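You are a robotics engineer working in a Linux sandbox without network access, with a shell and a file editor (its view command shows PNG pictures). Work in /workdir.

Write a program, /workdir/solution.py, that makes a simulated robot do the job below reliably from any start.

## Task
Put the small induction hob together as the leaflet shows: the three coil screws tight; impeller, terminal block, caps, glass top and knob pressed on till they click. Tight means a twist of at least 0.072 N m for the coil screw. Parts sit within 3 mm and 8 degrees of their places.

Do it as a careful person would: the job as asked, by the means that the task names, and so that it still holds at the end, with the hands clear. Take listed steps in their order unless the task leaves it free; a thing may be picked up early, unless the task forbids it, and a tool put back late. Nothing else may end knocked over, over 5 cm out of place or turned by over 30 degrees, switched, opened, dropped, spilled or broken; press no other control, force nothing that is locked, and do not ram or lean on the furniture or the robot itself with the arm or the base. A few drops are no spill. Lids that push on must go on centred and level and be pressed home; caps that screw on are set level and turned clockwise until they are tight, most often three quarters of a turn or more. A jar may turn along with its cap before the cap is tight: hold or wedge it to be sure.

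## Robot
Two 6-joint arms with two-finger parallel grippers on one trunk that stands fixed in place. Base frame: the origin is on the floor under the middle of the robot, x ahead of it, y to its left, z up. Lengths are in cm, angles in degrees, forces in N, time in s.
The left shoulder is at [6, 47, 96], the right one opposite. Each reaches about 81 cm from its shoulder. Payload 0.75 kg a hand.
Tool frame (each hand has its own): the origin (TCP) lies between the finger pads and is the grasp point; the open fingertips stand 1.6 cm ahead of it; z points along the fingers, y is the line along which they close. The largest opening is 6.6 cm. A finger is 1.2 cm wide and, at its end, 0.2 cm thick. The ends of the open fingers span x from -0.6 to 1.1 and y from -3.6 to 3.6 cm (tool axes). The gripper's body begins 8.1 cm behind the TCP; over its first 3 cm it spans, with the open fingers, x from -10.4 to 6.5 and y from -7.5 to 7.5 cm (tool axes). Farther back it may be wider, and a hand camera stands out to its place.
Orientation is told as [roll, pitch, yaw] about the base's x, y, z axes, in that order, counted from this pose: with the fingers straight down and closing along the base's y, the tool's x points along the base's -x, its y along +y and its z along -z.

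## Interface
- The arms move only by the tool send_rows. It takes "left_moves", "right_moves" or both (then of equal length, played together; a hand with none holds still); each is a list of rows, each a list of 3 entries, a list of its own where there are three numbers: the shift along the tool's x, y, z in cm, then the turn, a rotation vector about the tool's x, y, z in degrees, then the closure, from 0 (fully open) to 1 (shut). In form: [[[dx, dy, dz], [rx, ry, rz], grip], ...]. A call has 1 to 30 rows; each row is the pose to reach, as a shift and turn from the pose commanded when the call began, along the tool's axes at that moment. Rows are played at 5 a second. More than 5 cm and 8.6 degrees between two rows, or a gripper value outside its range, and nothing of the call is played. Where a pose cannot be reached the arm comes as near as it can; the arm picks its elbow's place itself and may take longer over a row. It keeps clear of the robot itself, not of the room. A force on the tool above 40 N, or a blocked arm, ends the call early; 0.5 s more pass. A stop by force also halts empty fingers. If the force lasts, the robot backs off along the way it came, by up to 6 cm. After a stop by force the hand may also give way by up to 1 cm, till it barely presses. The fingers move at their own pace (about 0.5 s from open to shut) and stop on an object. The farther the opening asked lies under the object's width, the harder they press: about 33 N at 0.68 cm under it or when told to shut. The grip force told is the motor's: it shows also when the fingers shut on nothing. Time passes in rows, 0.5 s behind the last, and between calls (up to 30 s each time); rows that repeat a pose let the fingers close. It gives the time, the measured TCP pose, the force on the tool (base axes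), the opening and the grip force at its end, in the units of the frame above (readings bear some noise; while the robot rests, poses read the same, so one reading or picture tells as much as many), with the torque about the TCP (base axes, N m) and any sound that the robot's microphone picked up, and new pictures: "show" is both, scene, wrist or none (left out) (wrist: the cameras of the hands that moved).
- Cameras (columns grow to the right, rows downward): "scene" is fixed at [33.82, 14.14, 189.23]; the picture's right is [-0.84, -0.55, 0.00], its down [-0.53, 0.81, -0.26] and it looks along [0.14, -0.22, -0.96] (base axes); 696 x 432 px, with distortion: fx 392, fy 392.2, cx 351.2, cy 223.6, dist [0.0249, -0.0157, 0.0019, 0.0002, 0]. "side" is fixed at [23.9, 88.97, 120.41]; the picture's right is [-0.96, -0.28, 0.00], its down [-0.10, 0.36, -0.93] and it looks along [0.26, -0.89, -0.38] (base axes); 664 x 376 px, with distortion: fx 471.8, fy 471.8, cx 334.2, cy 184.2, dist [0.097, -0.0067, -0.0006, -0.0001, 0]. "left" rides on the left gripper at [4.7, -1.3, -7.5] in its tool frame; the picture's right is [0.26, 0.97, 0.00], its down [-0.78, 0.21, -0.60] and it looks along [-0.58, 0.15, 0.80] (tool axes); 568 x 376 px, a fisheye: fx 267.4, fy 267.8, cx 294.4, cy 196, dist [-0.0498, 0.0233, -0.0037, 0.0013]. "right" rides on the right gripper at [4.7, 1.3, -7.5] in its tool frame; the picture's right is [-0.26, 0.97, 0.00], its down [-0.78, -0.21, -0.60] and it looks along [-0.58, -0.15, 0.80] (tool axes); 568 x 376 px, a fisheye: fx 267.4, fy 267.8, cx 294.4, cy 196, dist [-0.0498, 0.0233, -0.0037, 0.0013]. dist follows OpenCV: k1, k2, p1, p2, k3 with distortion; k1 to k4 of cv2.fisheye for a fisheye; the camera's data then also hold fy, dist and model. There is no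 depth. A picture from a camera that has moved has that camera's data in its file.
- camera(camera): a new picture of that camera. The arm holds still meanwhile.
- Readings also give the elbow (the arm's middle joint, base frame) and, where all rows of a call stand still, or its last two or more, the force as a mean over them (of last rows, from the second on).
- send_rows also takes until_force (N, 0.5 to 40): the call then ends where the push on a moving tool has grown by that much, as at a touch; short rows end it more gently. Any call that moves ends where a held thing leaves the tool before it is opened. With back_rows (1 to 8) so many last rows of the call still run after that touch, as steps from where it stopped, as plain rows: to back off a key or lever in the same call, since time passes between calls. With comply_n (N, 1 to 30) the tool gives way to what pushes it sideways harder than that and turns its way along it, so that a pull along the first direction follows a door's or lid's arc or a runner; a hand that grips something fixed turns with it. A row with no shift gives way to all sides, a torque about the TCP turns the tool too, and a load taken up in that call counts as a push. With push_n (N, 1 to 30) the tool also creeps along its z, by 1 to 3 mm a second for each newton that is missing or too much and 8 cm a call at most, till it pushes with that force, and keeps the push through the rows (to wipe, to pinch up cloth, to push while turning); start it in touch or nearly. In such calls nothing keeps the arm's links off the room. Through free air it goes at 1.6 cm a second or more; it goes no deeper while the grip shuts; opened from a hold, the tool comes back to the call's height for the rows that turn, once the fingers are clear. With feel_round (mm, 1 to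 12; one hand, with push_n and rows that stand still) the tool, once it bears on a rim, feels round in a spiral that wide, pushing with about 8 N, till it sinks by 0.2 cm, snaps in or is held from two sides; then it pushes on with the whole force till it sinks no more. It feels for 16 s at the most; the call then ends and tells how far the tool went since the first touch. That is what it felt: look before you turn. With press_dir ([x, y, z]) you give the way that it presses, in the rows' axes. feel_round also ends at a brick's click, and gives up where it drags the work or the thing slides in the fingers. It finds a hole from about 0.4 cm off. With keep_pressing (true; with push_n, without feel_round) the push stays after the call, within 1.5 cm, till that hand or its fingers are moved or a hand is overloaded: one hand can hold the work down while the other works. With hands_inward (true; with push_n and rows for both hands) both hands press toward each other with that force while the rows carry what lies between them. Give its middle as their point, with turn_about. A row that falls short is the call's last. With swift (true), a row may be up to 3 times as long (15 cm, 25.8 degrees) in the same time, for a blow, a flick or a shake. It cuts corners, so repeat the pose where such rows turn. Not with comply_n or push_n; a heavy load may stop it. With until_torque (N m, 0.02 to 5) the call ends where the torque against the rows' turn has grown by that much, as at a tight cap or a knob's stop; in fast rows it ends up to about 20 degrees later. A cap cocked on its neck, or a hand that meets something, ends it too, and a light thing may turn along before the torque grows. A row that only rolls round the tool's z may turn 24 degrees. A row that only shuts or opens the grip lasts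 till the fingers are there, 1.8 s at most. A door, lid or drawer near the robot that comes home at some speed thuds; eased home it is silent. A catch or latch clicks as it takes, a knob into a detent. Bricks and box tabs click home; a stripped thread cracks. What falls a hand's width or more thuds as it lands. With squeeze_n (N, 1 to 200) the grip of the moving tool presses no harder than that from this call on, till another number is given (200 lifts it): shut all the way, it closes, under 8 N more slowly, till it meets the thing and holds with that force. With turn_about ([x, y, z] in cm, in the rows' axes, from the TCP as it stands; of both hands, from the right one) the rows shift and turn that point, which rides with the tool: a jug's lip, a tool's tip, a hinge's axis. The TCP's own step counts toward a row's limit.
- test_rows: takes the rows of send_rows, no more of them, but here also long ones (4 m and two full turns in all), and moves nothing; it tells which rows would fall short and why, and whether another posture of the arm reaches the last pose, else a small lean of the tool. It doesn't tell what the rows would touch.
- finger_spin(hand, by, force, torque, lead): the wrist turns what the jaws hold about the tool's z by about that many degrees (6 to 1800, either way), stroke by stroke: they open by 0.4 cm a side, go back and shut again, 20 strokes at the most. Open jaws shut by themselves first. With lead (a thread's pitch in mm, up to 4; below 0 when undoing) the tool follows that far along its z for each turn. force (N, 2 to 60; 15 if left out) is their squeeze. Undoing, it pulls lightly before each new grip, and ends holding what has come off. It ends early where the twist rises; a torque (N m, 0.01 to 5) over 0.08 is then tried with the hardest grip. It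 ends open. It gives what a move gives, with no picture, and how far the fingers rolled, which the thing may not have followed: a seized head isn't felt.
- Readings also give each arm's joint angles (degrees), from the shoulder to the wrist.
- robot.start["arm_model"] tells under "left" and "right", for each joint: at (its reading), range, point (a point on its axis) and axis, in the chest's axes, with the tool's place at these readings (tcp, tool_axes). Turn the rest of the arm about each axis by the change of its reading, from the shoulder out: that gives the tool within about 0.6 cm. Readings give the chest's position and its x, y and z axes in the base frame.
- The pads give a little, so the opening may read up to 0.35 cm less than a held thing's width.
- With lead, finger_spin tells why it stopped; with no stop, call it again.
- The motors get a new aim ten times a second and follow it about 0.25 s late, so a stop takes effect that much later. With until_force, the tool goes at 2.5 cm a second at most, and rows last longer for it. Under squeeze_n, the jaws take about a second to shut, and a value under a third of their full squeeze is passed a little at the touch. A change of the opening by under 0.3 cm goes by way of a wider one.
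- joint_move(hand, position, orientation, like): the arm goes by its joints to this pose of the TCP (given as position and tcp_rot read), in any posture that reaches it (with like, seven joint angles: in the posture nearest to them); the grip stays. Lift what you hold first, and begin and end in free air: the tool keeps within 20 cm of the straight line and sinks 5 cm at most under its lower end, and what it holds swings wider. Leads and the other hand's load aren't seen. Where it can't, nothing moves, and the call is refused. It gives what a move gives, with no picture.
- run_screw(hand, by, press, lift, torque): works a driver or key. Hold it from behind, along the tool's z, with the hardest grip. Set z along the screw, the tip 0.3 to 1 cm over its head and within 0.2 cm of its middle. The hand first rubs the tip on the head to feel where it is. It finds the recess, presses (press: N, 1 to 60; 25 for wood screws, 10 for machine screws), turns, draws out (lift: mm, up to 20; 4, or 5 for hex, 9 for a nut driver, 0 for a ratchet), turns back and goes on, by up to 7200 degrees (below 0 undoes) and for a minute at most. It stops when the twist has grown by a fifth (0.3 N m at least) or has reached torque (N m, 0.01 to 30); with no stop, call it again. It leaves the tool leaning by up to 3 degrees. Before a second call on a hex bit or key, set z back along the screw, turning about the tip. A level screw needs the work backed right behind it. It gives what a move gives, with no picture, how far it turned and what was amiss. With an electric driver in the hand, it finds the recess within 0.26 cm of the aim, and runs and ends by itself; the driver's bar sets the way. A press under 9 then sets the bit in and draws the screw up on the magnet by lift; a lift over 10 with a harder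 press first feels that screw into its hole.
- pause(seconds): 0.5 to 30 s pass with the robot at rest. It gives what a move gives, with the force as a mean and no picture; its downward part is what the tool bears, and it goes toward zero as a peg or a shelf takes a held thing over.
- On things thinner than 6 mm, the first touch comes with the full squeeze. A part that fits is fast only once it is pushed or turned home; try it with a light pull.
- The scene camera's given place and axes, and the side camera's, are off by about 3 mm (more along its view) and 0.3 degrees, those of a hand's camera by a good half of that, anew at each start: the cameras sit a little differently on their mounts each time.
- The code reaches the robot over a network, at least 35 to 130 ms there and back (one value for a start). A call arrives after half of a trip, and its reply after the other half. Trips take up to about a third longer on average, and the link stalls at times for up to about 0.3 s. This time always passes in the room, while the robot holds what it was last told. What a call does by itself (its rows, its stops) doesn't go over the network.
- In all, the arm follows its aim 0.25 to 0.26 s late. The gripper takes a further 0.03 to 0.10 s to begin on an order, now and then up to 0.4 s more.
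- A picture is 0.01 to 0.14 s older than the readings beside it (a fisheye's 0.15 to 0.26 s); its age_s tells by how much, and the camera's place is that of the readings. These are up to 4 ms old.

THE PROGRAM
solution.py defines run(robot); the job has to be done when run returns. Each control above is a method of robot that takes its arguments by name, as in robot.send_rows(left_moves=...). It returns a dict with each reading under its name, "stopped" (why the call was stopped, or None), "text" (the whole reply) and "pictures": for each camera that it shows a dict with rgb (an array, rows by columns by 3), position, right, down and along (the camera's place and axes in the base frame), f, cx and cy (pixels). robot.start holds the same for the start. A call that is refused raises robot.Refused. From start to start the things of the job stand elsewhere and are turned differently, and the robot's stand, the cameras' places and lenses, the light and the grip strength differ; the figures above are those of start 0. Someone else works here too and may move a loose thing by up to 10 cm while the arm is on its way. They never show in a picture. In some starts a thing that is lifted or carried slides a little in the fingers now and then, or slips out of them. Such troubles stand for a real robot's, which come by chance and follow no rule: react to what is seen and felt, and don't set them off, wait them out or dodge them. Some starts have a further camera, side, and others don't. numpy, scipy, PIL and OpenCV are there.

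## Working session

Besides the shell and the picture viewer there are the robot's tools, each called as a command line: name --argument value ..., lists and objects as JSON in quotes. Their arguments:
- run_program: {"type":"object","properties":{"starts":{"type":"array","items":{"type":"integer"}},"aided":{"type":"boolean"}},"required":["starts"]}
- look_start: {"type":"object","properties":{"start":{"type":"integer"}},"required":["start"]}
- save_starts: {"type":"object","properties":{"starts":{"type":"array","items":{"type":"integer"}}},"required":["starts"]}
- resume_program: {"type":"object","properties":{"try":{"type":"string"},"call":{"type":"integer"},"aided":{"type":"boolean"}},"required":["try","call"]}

Start 0 reads:
time: 0.0
left_position: [35.13, -1.2, 97.1]
left_tcp_rot: [0.9, 0.7, -0.4]
left_ft_force: [0.1, -0.4, -0.2]
left_wrist_torque: [-0.02, -0.03, 0.03]
left_finger_gap: 6.59
left_gripper_force: 0.0
left_joint angles: [58.8, 55.2, 0.0, 17.6, 0.1, 108.3, 58.4]
left_elbow: [20.5, 22.99, 108.19]
right_position: [31.27, -27.73, 110.42]
right_tcp_rot: [-0.5, 0.6, 0.1]
right_ft_force: [-0.1, 0.3, 0.2]
right_wrist_torque: [-0.02, -0.04, 0.02]
right_finger_gap: 6.59
right_gripper_force: 0.1
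right_joint angles: [37.3, -6.8, 0.0, 89.4, 0.0, 98.3, 37.2]
right_elbow: [7.9, -45.6, 126.51]
chest position: [0.0, -0.0, 96.0]
chest axes: [[1.0, 0.0, 0.0], [0.0, 1.0, 0.0], [0.0, 0.0, 1.0]]
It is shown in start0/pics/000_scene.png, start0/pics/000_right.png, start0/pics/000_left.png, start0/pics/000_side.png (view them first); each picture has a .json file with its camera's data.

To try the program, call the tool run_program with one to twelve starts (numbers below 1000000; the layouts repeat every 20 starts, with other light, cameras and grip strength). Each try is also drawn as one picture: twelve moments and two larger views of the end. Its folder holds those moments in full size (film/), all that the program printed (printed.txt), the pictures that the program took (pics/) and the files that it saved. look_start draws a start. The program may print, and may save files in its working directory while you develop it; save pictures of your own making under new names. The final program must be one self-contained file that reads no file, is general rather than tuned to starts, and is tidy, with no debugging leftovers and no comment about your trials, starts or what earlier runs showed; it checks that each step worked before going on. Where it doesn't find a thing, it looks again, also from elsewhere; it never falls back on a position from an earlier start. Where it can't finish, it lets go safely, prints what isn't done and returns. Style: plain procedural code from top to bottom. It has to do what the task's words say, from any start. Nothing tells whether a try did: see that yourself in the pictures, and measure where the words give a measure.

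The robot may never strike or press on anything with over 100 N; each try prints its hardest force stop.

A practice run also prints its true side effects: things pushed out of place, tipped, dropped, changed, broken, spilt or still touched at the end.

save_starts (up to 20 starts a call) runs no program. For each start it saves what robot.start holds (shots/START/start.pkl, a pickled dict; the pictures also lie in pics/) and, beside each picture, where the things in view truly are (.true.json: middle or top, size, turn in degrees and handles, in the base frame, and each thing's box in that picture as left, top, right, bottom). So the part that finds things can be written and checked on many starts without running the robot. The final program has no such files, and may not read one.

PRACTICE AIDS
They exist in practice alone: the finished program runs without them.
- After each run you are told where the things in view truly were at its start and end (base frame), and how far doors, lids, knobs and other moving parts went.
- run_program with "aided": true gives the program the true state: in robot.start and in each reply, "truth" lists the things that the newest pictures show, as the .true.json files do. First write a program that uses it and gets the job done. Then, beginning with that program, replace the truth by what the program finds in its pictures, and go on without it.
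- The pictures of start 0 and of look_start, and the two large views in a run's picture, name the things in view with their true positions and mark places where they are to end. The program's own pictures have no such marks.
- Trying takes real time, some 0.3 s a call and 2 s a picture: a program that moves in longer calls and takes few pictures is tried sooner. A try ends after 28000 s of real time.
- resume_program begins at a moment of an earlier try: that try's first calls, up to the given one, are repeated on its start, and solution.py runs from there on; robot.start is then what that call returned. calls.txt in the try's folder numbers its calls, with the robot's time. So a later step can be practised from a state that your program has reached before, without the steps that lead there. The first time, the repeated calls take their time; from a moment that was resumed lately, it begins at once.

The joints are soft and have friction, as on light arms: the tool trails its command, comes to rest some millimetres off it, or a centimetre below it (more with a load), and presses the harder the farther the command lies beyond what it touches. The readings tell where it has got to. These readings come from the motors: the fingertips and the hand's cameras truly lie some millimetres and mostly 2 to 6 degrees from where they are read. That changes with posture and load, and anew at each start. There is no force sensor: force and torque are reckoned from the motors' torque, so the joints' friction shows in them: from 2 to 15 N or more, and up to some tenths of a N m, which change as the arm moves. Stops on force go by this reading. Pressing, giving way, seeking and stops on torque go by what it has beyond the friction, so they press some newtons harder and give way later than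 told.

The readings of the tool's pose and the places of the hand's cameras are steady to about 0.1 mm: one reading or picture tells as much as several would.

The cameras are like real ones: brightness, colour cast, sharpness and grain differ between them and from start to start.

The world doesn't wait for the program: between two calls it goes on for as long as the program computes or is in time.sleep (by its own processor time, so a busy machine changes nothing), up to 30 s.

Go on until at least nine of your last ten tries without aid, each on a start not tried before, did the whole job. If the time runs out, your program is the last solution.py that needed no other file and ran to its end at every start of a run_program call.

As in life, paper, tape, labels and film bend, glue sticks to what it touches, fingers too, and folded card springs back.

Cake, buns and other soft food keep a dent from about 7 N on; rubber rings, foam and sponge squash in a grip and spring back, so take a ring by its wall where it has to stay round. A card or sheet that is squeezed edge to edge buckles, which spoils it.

```bash
cd /workdir; ls -laR . | head -50; cat start0/pics/*.json
```

```text
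.:
total 16
drwxr-xr-x  4 agent agent 4096 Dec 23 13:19 .
drwxr-xr-x 22 root  root  4096 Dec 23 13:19 ..
drwxr-xr-x  2 agent agent 4096 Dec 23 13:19 pics
drwxr-xr-x  3 agent agent 4096 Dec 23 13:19 start0

./pics:
total 8
drwxr-xr-x 2 agent agent 4096 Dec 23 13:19 .
drwxr-xr-x 4 agent agent 4096 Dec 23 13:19 ..

./start0:
total 12
drwxr-xr-x 3 agent agent 4096 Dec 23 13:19 .
drwxr-xr-x 4 agent agent 4096 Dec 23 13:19 ..
drwxr-xr-x 2 agent agent 4096 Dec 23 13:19 pics

./start0/pics:
total 1592
drwxr-xr-x 2 agent agent   4096 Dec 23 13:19 .
drwxr-xr-x 3 agent agent   4096 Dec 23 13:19 ..
-rw-r--r-- 1 agent agent    273 Jan  1  1970 000_left.json
-rw-r--r-- 1 agent agent 342919 Jan  1  1970 000_left.png
-rw-r--r-- 1 agent agent    274 Jan  1  1970 000_right.json
-rw-r--r-- 1 agent agent 319295 Jan  1  1970 000_right.png
-rw-r--r-- 1 agent agent    272 Jan  1  1970 000_scene.json
-rw-r--r-- 1 agent agent 492813 Jan  1  1970 000_scene.png
-rw-r--r-- 1 agent agent    274 Jan  1  1970 000_side.json
-rw-r--r-- 1 agent agent 443511 Jan  1  1970 000_side.png
{"position": [30.42, -2.53, 104.61], "right": [-0.2478, 0.9686, 0.0184], "down": [0.7844, 0.1896, 0.5906], "along": [0.5685, 0.1608, -0.8068], "f": 267.4, "cx": 294.4, "cy": 196.0, "fy": 267.8, "dist": [-0.0498, 0.0233, -0.0037, 0.0013], "model": "fisheye", "age_s": 0.179}{"position": [26.56, -26.43, 118.09], "right": [0.2542, 0.967, -0.0111], "down": [0.783, -0.1991, 0.5892], "along": [0.5676, -0.1586, -0.8079], "f": 267.4, "cx": 294.4, "cy": 196.0, "fy": 267.8, "dist": [-0.0498, 0.0233, -0.0037, 0.0013], "model": "fisheye", "age_s": 0.184}{"position": [33.82, 14.14, 189.23], "right": [-0.836, -0.5488, 0.0], "down": [-0.5295, 0.8066, -0.2626], "along": [0.1441, -0.2195, -0.9649], "f": 392.0, "cx": 351.2, "cy": 223.6, "fy": 392.2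, "dist": [0.0249, -0.0157, 0.0019, 0.0002, 0], "model": "radial", "age_s": 0.1}{"position": [23.9, 88.97, 120.41], "right": [-0.9613, -0.2755, 0.0], "down": [-0.1044, 0.3642, -0.9254], "along": [0.255, -0.8896, -0.3789], "f": 471.8, "cx": 334.2, "cy": 184.2, "fy": 471.8, "dist": [0.097, -0.0067, -0.0006, -0.0001, 0], "model": "radial", "age_s": 0.059}
```

View /workdir/start0/pics/000_scene.png

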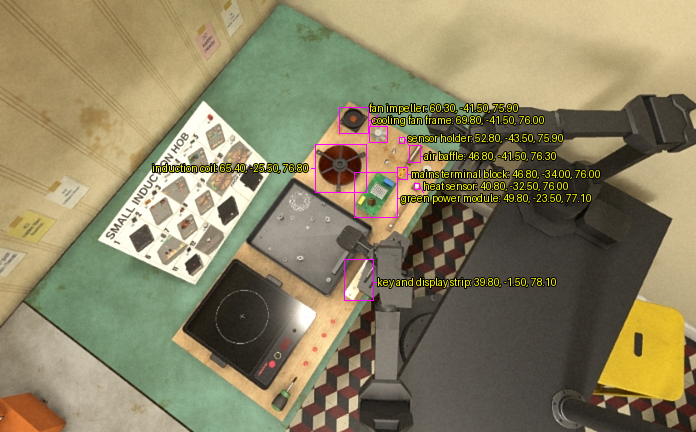

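View /workdir/start0/pics/000_right.png

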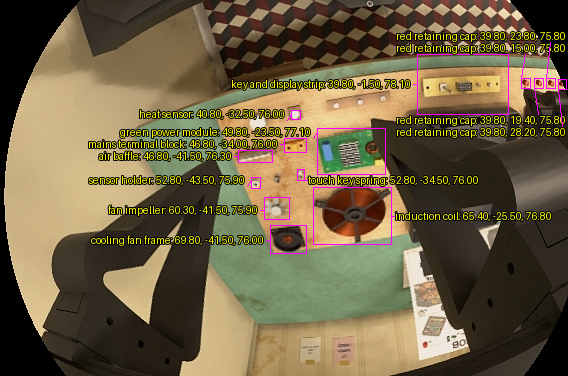

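View /workdir/start0/pics/000_left.png

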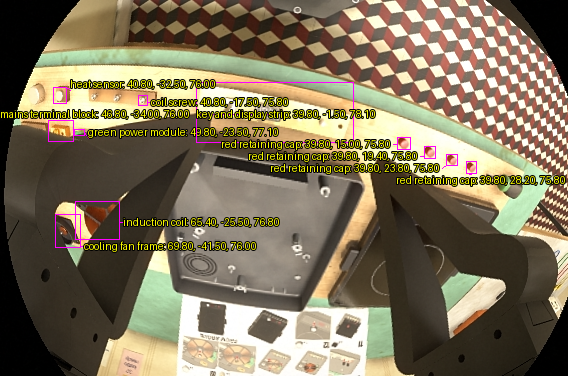

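View /workdir/start0/pics/000_side.png

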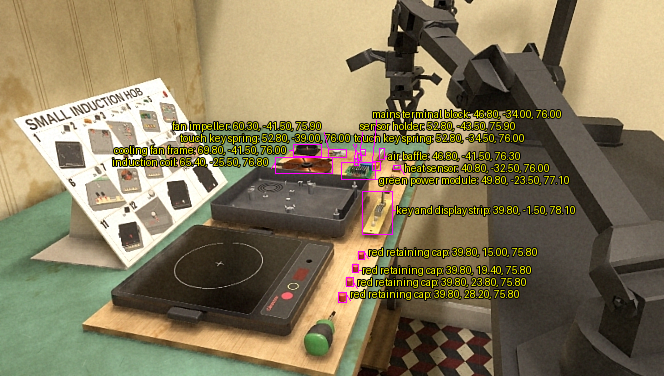

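save_starts --starts '[0,1,2,3,4,5,6,7,8,9,10,11,12,13,14,15,16,17,18,19]'

```text
shots/0: start.pkl, pics/000_scene.true.json, pics/000_right.true.json, pics/000_left.true.json, pics/000_side.true.json
shots/1: start.pkl, pics/000_scene.true.json, pics/000_right.true.json, pics/000_left.true.json, pics/000_side.true.json
shots/2: start.pkl, pics/000_scene.true.json, pics/000_right.true.json, pics/000_left.true.json, pics/000_side.true.json
shots/3: start.pkl, pics/000_scene.true.json, pics/000_right.true.json, pics/000_left.true.json, pics/000_side.true.json
shots/4: start.pkl, pics/000_scene.true.json, pics/000_right.true.json, pics/000_left.true.json, pics/000_side.true.json
shots/5: start.pkl, pics/000_scene.true.json, pics/000_right.true.json, pics/000_left.true.json, pics/000_side.true.json
shots/6: start.pkl, pics/000_scene.true.json, pics/000_right.true.json, pics/000_left.true.json, pics/000_side.true.json
shots/7: start.pkl, pics/000_scene.true.json, pics/000_right.true.json, pics/000_left.true.json, pics/000_side.true.json
shots/8: start.pkl, pics/000_scene.true.json, pics/000_right.true.json, pics/000_left.true.json, pics/000_side.true.json
shots/9: start.pkl, pics/000_scene.true.json, pics/000_right.true.json, pics/000_left.true.json, pics/000_side.true.json
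shots/10: start.pkl, pics/000_scene.true.json, pics/000_right.true.json, pics/000_left.true.json, pics/000_side.true.json
shots/11: start.pkl, pics/000_scene.true.json, pics/000_right.true.json, pics/000_left.true.json, pics/000_side.true.json
shots/12: start.pkl, pics/000_scene.true.json, pics/000_right.true.json, pics/000_left.true.json, pics/000_side.true.json
shots/13: start.pkl, pics/000_scene.true.json, pics/000_right.true.json, pics/000_left.true.json, pics/000_side.true.json
shots/14: start.pkl, pics/000_scene.true.json, pics/000_right.true.json, pics/000_left.true.json, pics/000_side.true.json
shots/15: start.pkl, pics/000_scene.true.json, pics/000_right.true.json, pics/000_left.true.json, pics/000_side.true.json
shots/16: start.pkl, pics/000_scene.true.json, pics/000_right.true.json, pics/000_left.true.json, pics/000_side.true.json
shots/17: start.pkl, pics/000_scene.true.json, pics/000_right.true.json, pics/000_left.true.json, pics/000_side.true.json
shots/18: start.pkl, pics/000_scene.true.json, pics/000_right.true.json, pics/000_left.true.json, pics/000_side.true.json
shots/19: start.pkl, pics/000_scene.true.json, pics/000_right.true.json, pics/000_left.true.json, pics/000_side.true.json
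```

```bash
cd /workdir; ls -R shots/0; for c in scene right left side; do echo; echo == $c; cat shots/0/pics/000_$c.true.json; done; nproc; free -g; python3 -V; python3 -c "import cv2,numpy,scipy;print(cv2.__version__,numpy.__version__,scipy.__version__)"; pip list 2>/dev/null
```

```text
shots/0:
pics
start.pkl

shots/0/pics:
000_left.json
000_left.png
000_left.true.json
000_right.json
000_right.png
000_right.true.json
000_scene.json
000_scene.png
000_scene.true.json
000_side.json
000_side.png
000_side.true.json

== scene
{"time_s": 0.0, "things": [{"name": "cooling fan frame", "centre": [69.8, -41.5, 76.0], "size": [7.0, 7.0, 1.7], "yaw": -90.0, "tilt": 0, "foot_top_z": [75.2, 76.9], "box": [339, 107, 368, 133]}, {"name": "green power module", "centre": [49.8, -23.5, 77.1], "size": [13.0, 7.2, 1.9], "yaw": -90.0, "tilt": 0, "foot_top_z": [76.2, 78.1], "box": [354, 172, 397, 217]}, {"name": "key and display strip", "centre": [39.8, -1.5, 78.1], "size": [17.0, 3.2, 3.8], "yaw": -90.0, "tilt": 0, "foot_top_z": [76.2, 80.0], "box": [344, 259, 373, 300]}, {"name": "touch key spring", "centre": [52.8, -34.5, 76.0], "size": [1.2, 1.2, 1.7], "yaw": -90.0, "tilt": 0, "foot_top_z": [75.2, 76.9]}, {"name": "touch key spring", "centre": [52.8, -39.0, 76.0], "size": [1.2, 1.2, 1.7], "yaw": -90.0, "tilt": 0, "foot_top_z": [75.2, 76.9]}, {"name": "air baffle", "centre": [46.8, -41.5, 76.3], "size": [6.0, 0.3, 2.3], "yaw": -90.0, "tilt": 0, "foot_top_z": [75.2, 77.5], "box": [409, 145, 420, 162]}, {"name": "induction coil", "centre": [65.4, -25.5, 76.8], "size": [16.1, 15.7, 1.2], "yaw": -90.0, "tilt": 0, "foot_top_z": [76.2, 77.4], "box": [315, 144, 366, 192]}, {"name": "sensor holder", "centre": [52.8, -43.5, 75.9], "size": [1.6, 1.6, 1.5], "yaw": -90.0, "tilt": 0, "foot_top_z":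 [75.2, 76.7], "box": [399, 137, 404, 143]}, {"name": "heat sensor", "centre": [40.8, -32.5, 76.0], "size": [1.6, 1.6, 1.4], "yaw": -90.0, "tilt": 0, "foot_top_z": [75.3, 76.7], "box": [414, 183, 419, 189]}, {"name": "fan impeller", "centre": [60.3, -41.5, 75.9], "size": [5.5, 5.7, 1.4], "yaw": -90.0, "tilt": 0, "foot_top_z": [75.2, 76.6], "box": [369, 126, 387, 142]}, {"name": "red retaining cap", "centre": [39.8, 15.0, 75.8], "size": [1.2, 1.2, 1.2], "yaw": -90.0, "tilt": 0, "foot_top_z": [75.2, 76.4]}, {"name": "red retaining cap", "centre": [39.8, 19.4, 75.8], "size": [1.2, 1.2, 1.2], "yaw": -90.0, "tilt": 0, "foot_top_z": [75.2, 76.4]}, {"name": "red retaining cap", "centre": [39.8, 23.8, 75.8], "size": [1.2, 1.2, 1.2], "yaw": -90.0, "tilt": 0, "foot_top_z": [75.2, 76.4]}, {"name": "red retaining cap", "centre": [39.8, 28.2, 75.8], "size": [1.2, 1.2, 1.2], "yaw": -90.0, "tilt": 0, "foot_top_z": [75.2, 76.4]}, {"name": "mains terminal block", "centre": [46.8, -34.0, 76.0], "size": [3.6, 1.6, 1.7], "yaw": -90.0, "tilt": 0, "foot_top_z": [75.2, 76.9], "box": [397, 167, 407, 179]}, {"name": "coil screw", "centre": [40.8, -17.5, 75.8], "size": [0.9, 0.9, 1.3], "yaw": -90.0, "tilt": 0, "foot_top_z": [75.2, 76.5]}]}
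== right
{"time_s": 0.0, "things": [{"name": "cooling fan frame", "centre": [69.8, -41.5, 76.0], "size": [7.0, 7.0, 1.7], "yaw": -90.0, "tilt": 0, "foot_top_z": [75.2, 76.9], "box": [270, 225, 306, 253]}, {"name": "green power module", "centre": [49.8, -23.5, 77.1], "size": [13.0, 7.2, 1.9], "yaw": -90.0, "tilt": 0, "foot_top_z": [76.2, 78.1], "box": [317, 128, 385, 174]}, {"name": "key and display strip", "centre": [39.8, -1.5, 78.1], "size": [17.0, 3.2, 3.8], "yaw": -90.0, "tilt": 0, "foot_top_z": [76.2, 80.0], "box": [417, 54, 508, 114]}, {"name": "touch key spring", "centre": [52.8, -34.5, 76.0], "size": [1.2, 1.2, 1.7], "yaw": -90.0, "tilt": 0, "foot_top_z": [75.2, 76.9], "box": [297, 169, 304, 180]}, {"name": "touch key spring", "centre": [52.8, -39.0, 76.0], "size": [1.2, 1.2, 1.7], "yaw": -90.0, "tilt": 0, "foot_top_z": [75.2, 76.9]}, {"name": "air baffle", "centre": [46.8, -41.5, 76.3], "size": [6.0, 0.3, 2.3], "yaw": -90.0, "tilt": 0, "foot_top_z": [75.2, 77.5], "box": [238, 150, 272, 162]}, {"name": "induction coil", "centre": [65.4, -25.5, 76.8], "size": [16.1, 15.7, 1.2], "yaw": -90.0, "tilt": 0, "foot_top_z": [76.2, 77.4], "box": [313, 187, 391, 244]}, {"name": "sensor holder", "centre": [52.8, -43.5, 75.9], "size": [1.6, 1.6, 1.5], "yaw": -90.0, "tilt": 0, "foot_top_z": [75.2, 76.7], "box": [251, 177, 260, 188]}, {"name": "heat sensor", "centre": [40.8, -32.5, 76.0], "size": [1.6, 1.6, 1.4], "yaw": -90.0, "tilt": 0, "foot_top_z": [75.3, 76.7], "box": [291, 110, 300, 119]}, {"name": "fan impeller", "centre": [60.3, -41.5, 75.9], "size": [5.5, 5.7, 1.4], "yaw": -90.0, "tilt": 0, "foot_top_z": [75.2, 76.6], "box": [264, 197, 289, 219]}, {"name": "red retaining cap", "centre": [39.8, 15.0, 75.8], "size": [1.2, 1.2, 1.2], "yaw": -90.0, "tilt": 0, "foot_top_z":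 [75.2, 76.4], "box": [521, 78, 530, 88]}, {"name": "red retaining cap", "centre": [39.8, 19.4, 75.8], "size": [1.2, 1.2, 1.2], "yaw": -90.0, "tilt": 0, "foot_top_z": [75.2, 76.4], "box": [534, 78, 543, 88]}, {"name": "red retaining cap", "centre": [39.8, 23.8, 75.8], "size": [1.2, 1.2, 1.2], "yaw": -90.0, "tilt": 0, "foot_top_z": [75.2, 76.4], "box": [546, 78, 555, 88]}, {"name": "red retaining cap", "centre": [39.8, 28.2, 75.8], "size": [1.2, 1.2, 1.2], "yaw": -90.0, "tilt": 0, "foot_top_z": [75.2, 76.4], "box": [558, 79, 566, 89]}, {"name": "mains terminal block", "centre": [46.8, -34.0, 76.0], "size": [3.6, 1.6, 1.7], "yaw": -90.0, "tilt": 0, "foot_top_z": [75.2, 76.9], "box": [284, 138, 306, 152]}, {"name": "coil screw", "centre": [40.8, -17.5, 75.8], "size": [0.9, 0.9, 1.3], "yaw": -90.0, "tilt": 0, "foot_top_z": [75.2, 76.5]}]}
== left
{"time_s": 0.0, "things": [{"name": "cooling fan frame", "centre": [69.8, -41.5, 76.0], "size": [7.0, 7.0, 1.7], "yaw": -90.0, "tilt": 0, "foot_top_z": [75.2, 76.9], "box": [55, 214, 80, 247]}, {"name": "green power module", "centre": [49.8, -23.5, 77.1], "size": [13.0, 7.2, 1.9], "yaw": -90.0, "tilt": 0, "foot_top_z": [76.2, 78.1], "box": [74, 129, 84, 135]}, {"name": "key and display strip", "centre": [39.8, -1.5, 78.1], "size": [17.0, 3.2, 3.8], "yaw": -90.0, "tilt": 0, "foot_top_z": [76.2, 80.0], "box": [196, 82, 353, 142]}, {"name": "touch key spring", "centre": [52.8, -34.5, 76.0], "size": [1.2, 1.2, 1.7], "yaw": -90.0, "tilt": 0, "foot_top_z": [75.2, 76.9]}, {"name": "touch key spring", "centre": [52.8, -39.0, 76.0], "size": [1.2, 1.2, 1.7], "yaw": -90.0, "tilt": 0, "foot_top_z": [75.2, 76.9]}, {"name": "air baffle", "centre": [46.8, -41.5, 76.3], "size": [6.0, 0.3, 2.3], "yaw": -90.0, "tilt": 0, "foot_top_z": [75.2, 77.5]},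 {"name": "induction coil", "centre": [65.4, -25.5, 76.8], "size": [16.1, 15.7, 1.2], "yaw": -90.0, "tilt": 0, "foot_top_z": [76.2, 77.4], "box": [75, 201, 119, 239]}, {"name": "sensor holder", "centre": [52.8, -43.5, 75.9], "size": [1.6, 1.6, 1.5], "yaw": -90.0, "tilt": 0, "foot_top_z": [75.2, 76.7]}, {"name": "heat sensor", "centre": [40.8, -32.5, 76.0], "size": [1.6, 1.6, 1.4], "yaw": -90.0, "tilt": 0, "foot_top_z": [75.3, 76.7], "box": [53, 87, 66, 103]}, {"name": "fan impeller", "centre": [60.3, -41.5, 75.9], "size": [5.5, 5.7, 1.4], "yaw": -90.0, "tilt": 0, "foot_top_z": [75.2, 76.6]}, {"name": "red retaining cap", "centre": [39.8, 15.0, 75.8], "size": [1.2, 1.2, 1.2], "yaw": -90.0, "tilt": 0, "foot_top_z": [75.2, 76.4], "box": [397, 137, 410, 149]}, {"name": "red retaining cap", "centre": [39.8, 19.4, 75.8], "size": [1.2, 1.2, 1.2], "yaw": -90.0, "tilt": 0, "foot_top_z": [75.2, 76.4], "box": [424, 146, 435, 158]}, {"name": "red retaining cap", "centre": [39.8, 23.8, 75.8], "size": [1.2, 1.2, 1.2], "yaw": -90.0, "tilt": 0, "foot_top_z": [75.2, 76.4], "box": [446, 154, 457, 165]}, {"name": "red retaining cap", "centre": [39.8, 28.2, 75.8], "size": [1.2, 1.2, 1.2], "yaw": -90.0, "tilt": 0, "foot_top_z": [75.2, 76.4], "box": [466, 161, 476, 173]}, {"name": "mains terminal block", "centre": [46.8, -34.0, 76.0], "size": [3.6, 1.6, 1.7], "yaw": -90.0, "tilt": 0, "foot_top_z": [75.2, 76.9], "box": [48, 120, 73, 141]}, {"name": "coil screw", "centre": [40.8, -17.5, 75.8], "size": [0.9, 0.9, 1.3], "yaw": -90.0, "tilt": 0, "foot_top_z": [75.2, 76.5], "box": [138, 95, 147, 105]}]}
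== side
{"time_s": 0.0, "things": [{"name": "cooling fan frame", "centre": [69.8, -41.5, 76.0], "size": [7.0, 7.0, 1.7], "yaw": -90.0, "tilt": 0, "foot_top_z": [75.2, 76.9], "box": [293, 144, 321, 156]}, {"name": "green power module", "centre": [49.8, -23.5, 77.1], "size": [13.0, 7.2, 1.9], "yaw": -90.0, "tilt": 0, "foot_top_z": [76.2, 78.1], "box": [341, 162, 375, 179]}, {"name": "key and display strip", "centre": [39.8, -1.5, 78.1], "size": [17.0, 3.2, 3.8], "yaw": -90.0, "tilt": 0, "foot_top_z": [76.2, 80.0], "box": [362, 191, 392, 234]}, {"name": "touch key spring", "centre": [52.8, -34.5, 76.0], "size": [1.2, 1.2, 1.7], "yaw": -90.0, "tilt": 0, "foot_top_z": [75.2, 76.9], "box": [354, 158, 358, 165]}, {"name": "touch key spring", "centre": [52.8, -39.0, 76.0], "size": [1.2, 1.2, 1.7], "yaw": -90.0, "tilt": 0, "foot_top_z": [75.2, 76.9], "box": [357, 153, 361, 160]}, {"name": "air baffle", "centre": [46.8, -41.5, 76.3], "size": [6.0, 0.3, 2.3], "yaw": -90.0, "tilt": 0, "foot_top_z": [75.2, 77.5], "box": [379, 148, 384, 159]}, {"name": "induction coil", "centre": [65.4, -25.5, 76.8], "size": [16.1, 15.7, 1.2], "yaw": -90.0, "tilt": 0, "foot_top_z": [76.2, 77.4], "box": [275, 157, 332, 173]}, {"name": "sensor holder", "centre": [52.8, -43.5, 75.9], "size": [1.6, 1.6, 1.5], "yaw": -90.0, "tilt": 0, "foot_top_z": [75.2, 76.7], "box": [360, 149, 365, 155]}, {"name": "heat sensor", "centre": [40.8, -32.5, 76.0], "size": [1.6, 1.6, 1.4], "yaw": -90.0, "tilt": 0, "foot_top_z": [75.3, 76.7], "box": [393, 165, 400, 169]}, {"name": "fan impeller", "centre": [60.3, -41.5, 75.9], "size": [5.5, 5.7, 1.4], "yaw": -90.0, "tilt": 0, "foot_top_z": [75.2, 76.6], "box": [328, 149, 346, 157]}, {"name": "red retaining cap", "centre": [39.8, 15.0, 75.8], "size": [1.2, 1.2, 1.2], "yaw": -90.0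, "tilt": 0, "foot_top_z": [75.2, 76.4], "box": [358, 251, 364, 259]}, {"name": "red retaining cap", "centre": [39.8, 19.4, 75.8], "size": [1.2, 1.2, 1.2], "yaw": -90.0, "tilt": 0, "foot_top_z": [75.2, 76.4], "box": [352, 264, 358, 272]}, {"name": "red retaining cap", "centre": [39.8, 23.8, 75.8], "size": [1.2, 1.2, 1.2], "yaw": -90.0, "tilt": 0, "foot_top_z": [75.2, 76.4], "box": [346, 277, 353, 286]}, {"name": "red retaining cap", "centre": [39.8, 28.2, 75.8], "size": [1.2, 1.2, 1.2], "yaw": -90.0, "tilt": 0, "foot_top_z": [75.2, 76.4], "box": [338, 292, 346, 302]}, {"name": "mains terminal block", "centre": [46.8, -34.0, 76.0], "size": [3.6, 1.6, 1.7], "yaw": -90.0, "tilt": 0, "foot_top_z": [75.2, 76.9], "box": [372, 161, 380, 170]}, {"name": "coil screw", "centre": [40.8, -17.5, 75.8], "size": [0.9, 0.9, 1.3], "yaw": -90.0, "tilt": 0, "foot_top_z": [75.2, 76.5]}]}2
               total        used        free      shared  buff/cache   available
Mem:               3           0           3           0           0           3
Swap:              0           0           0
Python 3.13.15
4.12.0 2.3.5 1.16.1
```

```bash
cd /workdir; python3 -c "
import pickle
s=pickle.load(open('shots/0/start.pkl','rb'))
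for k,v in s.items():
    if k=='pictures':
        for c,p in v.items(): print(c,{a:(b if a!='rgb' else b.shape) for a,b in p.items()})
    else: print(k,':',v)
"
```

```text
stopped : None
text : time: 0.0
left_position: [35.13, -1.2, 97.1]
left_tcp_rot: [0.9, 0.7, -0.4]
left_ft_force: [0.1, -0.4, -0.2]
left_wrist_torque: [-0.02, -0.03, 0.03]
left_finger_gap: 6.59
left_gripper_force: 0.0
left_joint angles: [58.8, 55.2, 0.0, 17.6, 0.1, 108.3, 58.4]
left_elbow: [20.5, 22.99, 108.19]
right_position: [31.27, -27.73, 110.42]
right_tcp_rot: [-0.5, 0.6, 0.1]
right_ft_force: [-0.1, 0.3, 0.2]
right_wrist_torque: [-0.02, -0.04, 0.02]
right_finger_gap: 6.59
right_gripper_force: 0.1
right_joint angles: [37.3, -6.8, 0.0, 89.4, 0.0, 98.3, 37.2]
right_elbow: [7.9, -45.6, 126.51]
chest position: [0.0, -0.0, 96.0]
chest axes: [[1.0, 0.0, 0.0], [0.0, 1.0, 0.0], [0.0, 0.0, 1.0]]
time : 0.0
left_position : [35.13, -1.2, 97.1]
left_tcp_rot : [0.9, 0.7, -0.4]
left_ft_force : [0.1, -0.4, -0.2]
left_wrist_torque : [-0.02, -0.03, 0.03]
left_finger_gap : 6.59
left_gripper_force : 0.0
left_joint angles : [58.8, 55.2, 0.0, 17.6, 0.1, 108.3, 58.4]
left_elbow : [20.5, 22.99, 108.19]
right_position : [31.27, -27.73, 110.42]
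right_tcp_rot : [-0.5, 0.6, 0.1]
right_ft_force : [-0.1, 0.3, 0.2]
right_wrist_torque : [-0.02, -0.04, 0.02]
right_finger_gap : 6.59
right_gripper_force : 0.1
right_joint angles : [37.3, -6.8, 0.0, 89.4, 0.0, 98.3, 37.2]
right_elbow : [7.9, -45.6, 126.51]
chest position : [0.0, -0.0, 96.0]
chest axes : [[1.0, 0.0, 0.0], [0.0, 1.0, 0.0], [0.0, 0.0, 1.0]]
scene {'position': array([ 33.82,  14.14, 189.23]), 'right': array([-0.836 , -0.5488,  0.    ]), 'down': array([-0.5295,  0.8066, -0.2626]), 'along': array([ 0.1441, -0.2195, -0.9649]), 'f': 392.0, 'cx': 351.2, 'cy': 223.6, 'fy': 392.2, 'dist': array([ 0.0249, -0.0157,  0.0019,  0.0002,  0.    ]), 'model': 'radial', 'age_s': 0.1, 'rgb': (432, 696, 3)}
right {'position': array([ 26.56, -26.43, 118.09]), 'right': array([ 0.2542,  0.967 , -0.0111]), 'down': array([ 0.783 , -0.1991,  0.5892]), 'along': array([ 0.5676, -0.1586, -0.8079]), 'f': 267.4, 'cx': 294.4, 'cy': 196.0, 'fy': 267.8, 'dist': array([-0.0498,  0.0233, -0.0037,  0.0013]), 'model': 'fisheye', 'age_s': 0.184, 'rgb': (376, 568, 3)}
left {'position': array([ 30.42,  -2.53, 104.61]), 'right': array([-0.2478,  0.9686,  0.0184]), 'down': array([0.7844, 0.1896, 0.5906]), 'along': array([ 0.5685,  0.1608, -0.8068]), 'f': 267.4, 'cx': 294.4, 'cy': 196.0, 'fy': 267.8, 'dist': array([-0.0498,  0.0233, -0.0037,  0.0013]), 'model': 'fisheye', 'age_s': 0.179, 'rgb': (376, 568, 3)}
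side {'position': array([ 23.9 ,  88.97, 120.41]), 'right': array([-0.9613, -0.2755,  0.    ]), 'down': array([-0.1044,  0.3642, -0.9254]), 'along': array([ 0.255 , -0.8896, -0.3789]), 'f': 471.8, 'cx': 334.2, 'cy': 184.2, 'fy': 471.8, 'dist': array([ 0.097 , -0.0067, -0.0006, -0.0001,  0.    ]), 'model': 'radial', 'age_s': 0.059, 'rgb': (376, 664, 3)}
arm_model : {'left': {'at': [58.84, 55.22, 0.0, 17.61, 0.14, 108.31, 58.4], 'range': [[-175.0, 175.0], [-104.0, 70.0], [0.0, 0.0], [2.0, 178.0], [-175.0, 175.0], [-105.0, 126.0], [-175.0, 175.0]], 'point': [[6.0, 47.0, -4.81], [6.0, 47.0, 0.0], [6.0, 47.0, 0.0], [20.51, 23.01, 12.22], [30.4, 6.66, 18.13], [35.34, -1.52, 21.08], [35.21, -1.35, 10.61]], 'axis': [[0.0, 0.0, -1.0], [0.8557, 0.5175, 0.0], [0.0, 0.0, 0.0], [0.8557, 0.5175, 0.0], [-0.4944, 0.8175, -0.2953], [0.8561, 0.5169, -0.0023], [0.0122, -0.0157, 0.9998]], 'slides': [False, False, False, False, False, False, False], 'tcp': [35.11, -1.2, 1.11], 'tool_axes': [[-0.9999, 0.0074, 0.0115], [0.0076, 0.9998, 0.0156], [-0.0114, 0.0157, -0.9998]]}, 'right': {'at': [37.33, -6.85, 0.0, 89.39, 0.03, 98.3, 37.15], 'range': [[-175.0, 175.0], [-104.0, 70.0], [0.0, 0.0], [2.0, 178.0], [-175.0, 175.0], [-105.0, 126.0], [-175.0, 175.0]], 'point': [[6.0, -47.0, -4.8], [6.0, -47.0, 0.0], [6.0, -47.0, 0.0], [7.86, -45.58, 30.5], [23.63, -33.56, 33.09], [31.51, -27.54, 34.39], [31.39, -27.63, 23.91]], 'axis': [[0.0, 0.0, 1.0], [-0.6064, 0.7952, 0.0], [0.0, 0.0, 0.0], [-0.6064, 0.7952, 0.0], [0.7884, 0.6013, 0.1297], [-0.6064, 0.7951, 0.0004], [-0.0119, -0.0085, -0.9999]], 'slides': [False, False, False, False, False, False, False], 'tcp': [31.28, -27.72, 14.42], 'tool_axes': [[-0.9999, -0.0023, 0.0112], [-0.0024, 1.0, -0.0085], [-0.0111, -0.0085, -0.9999]]}}
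```

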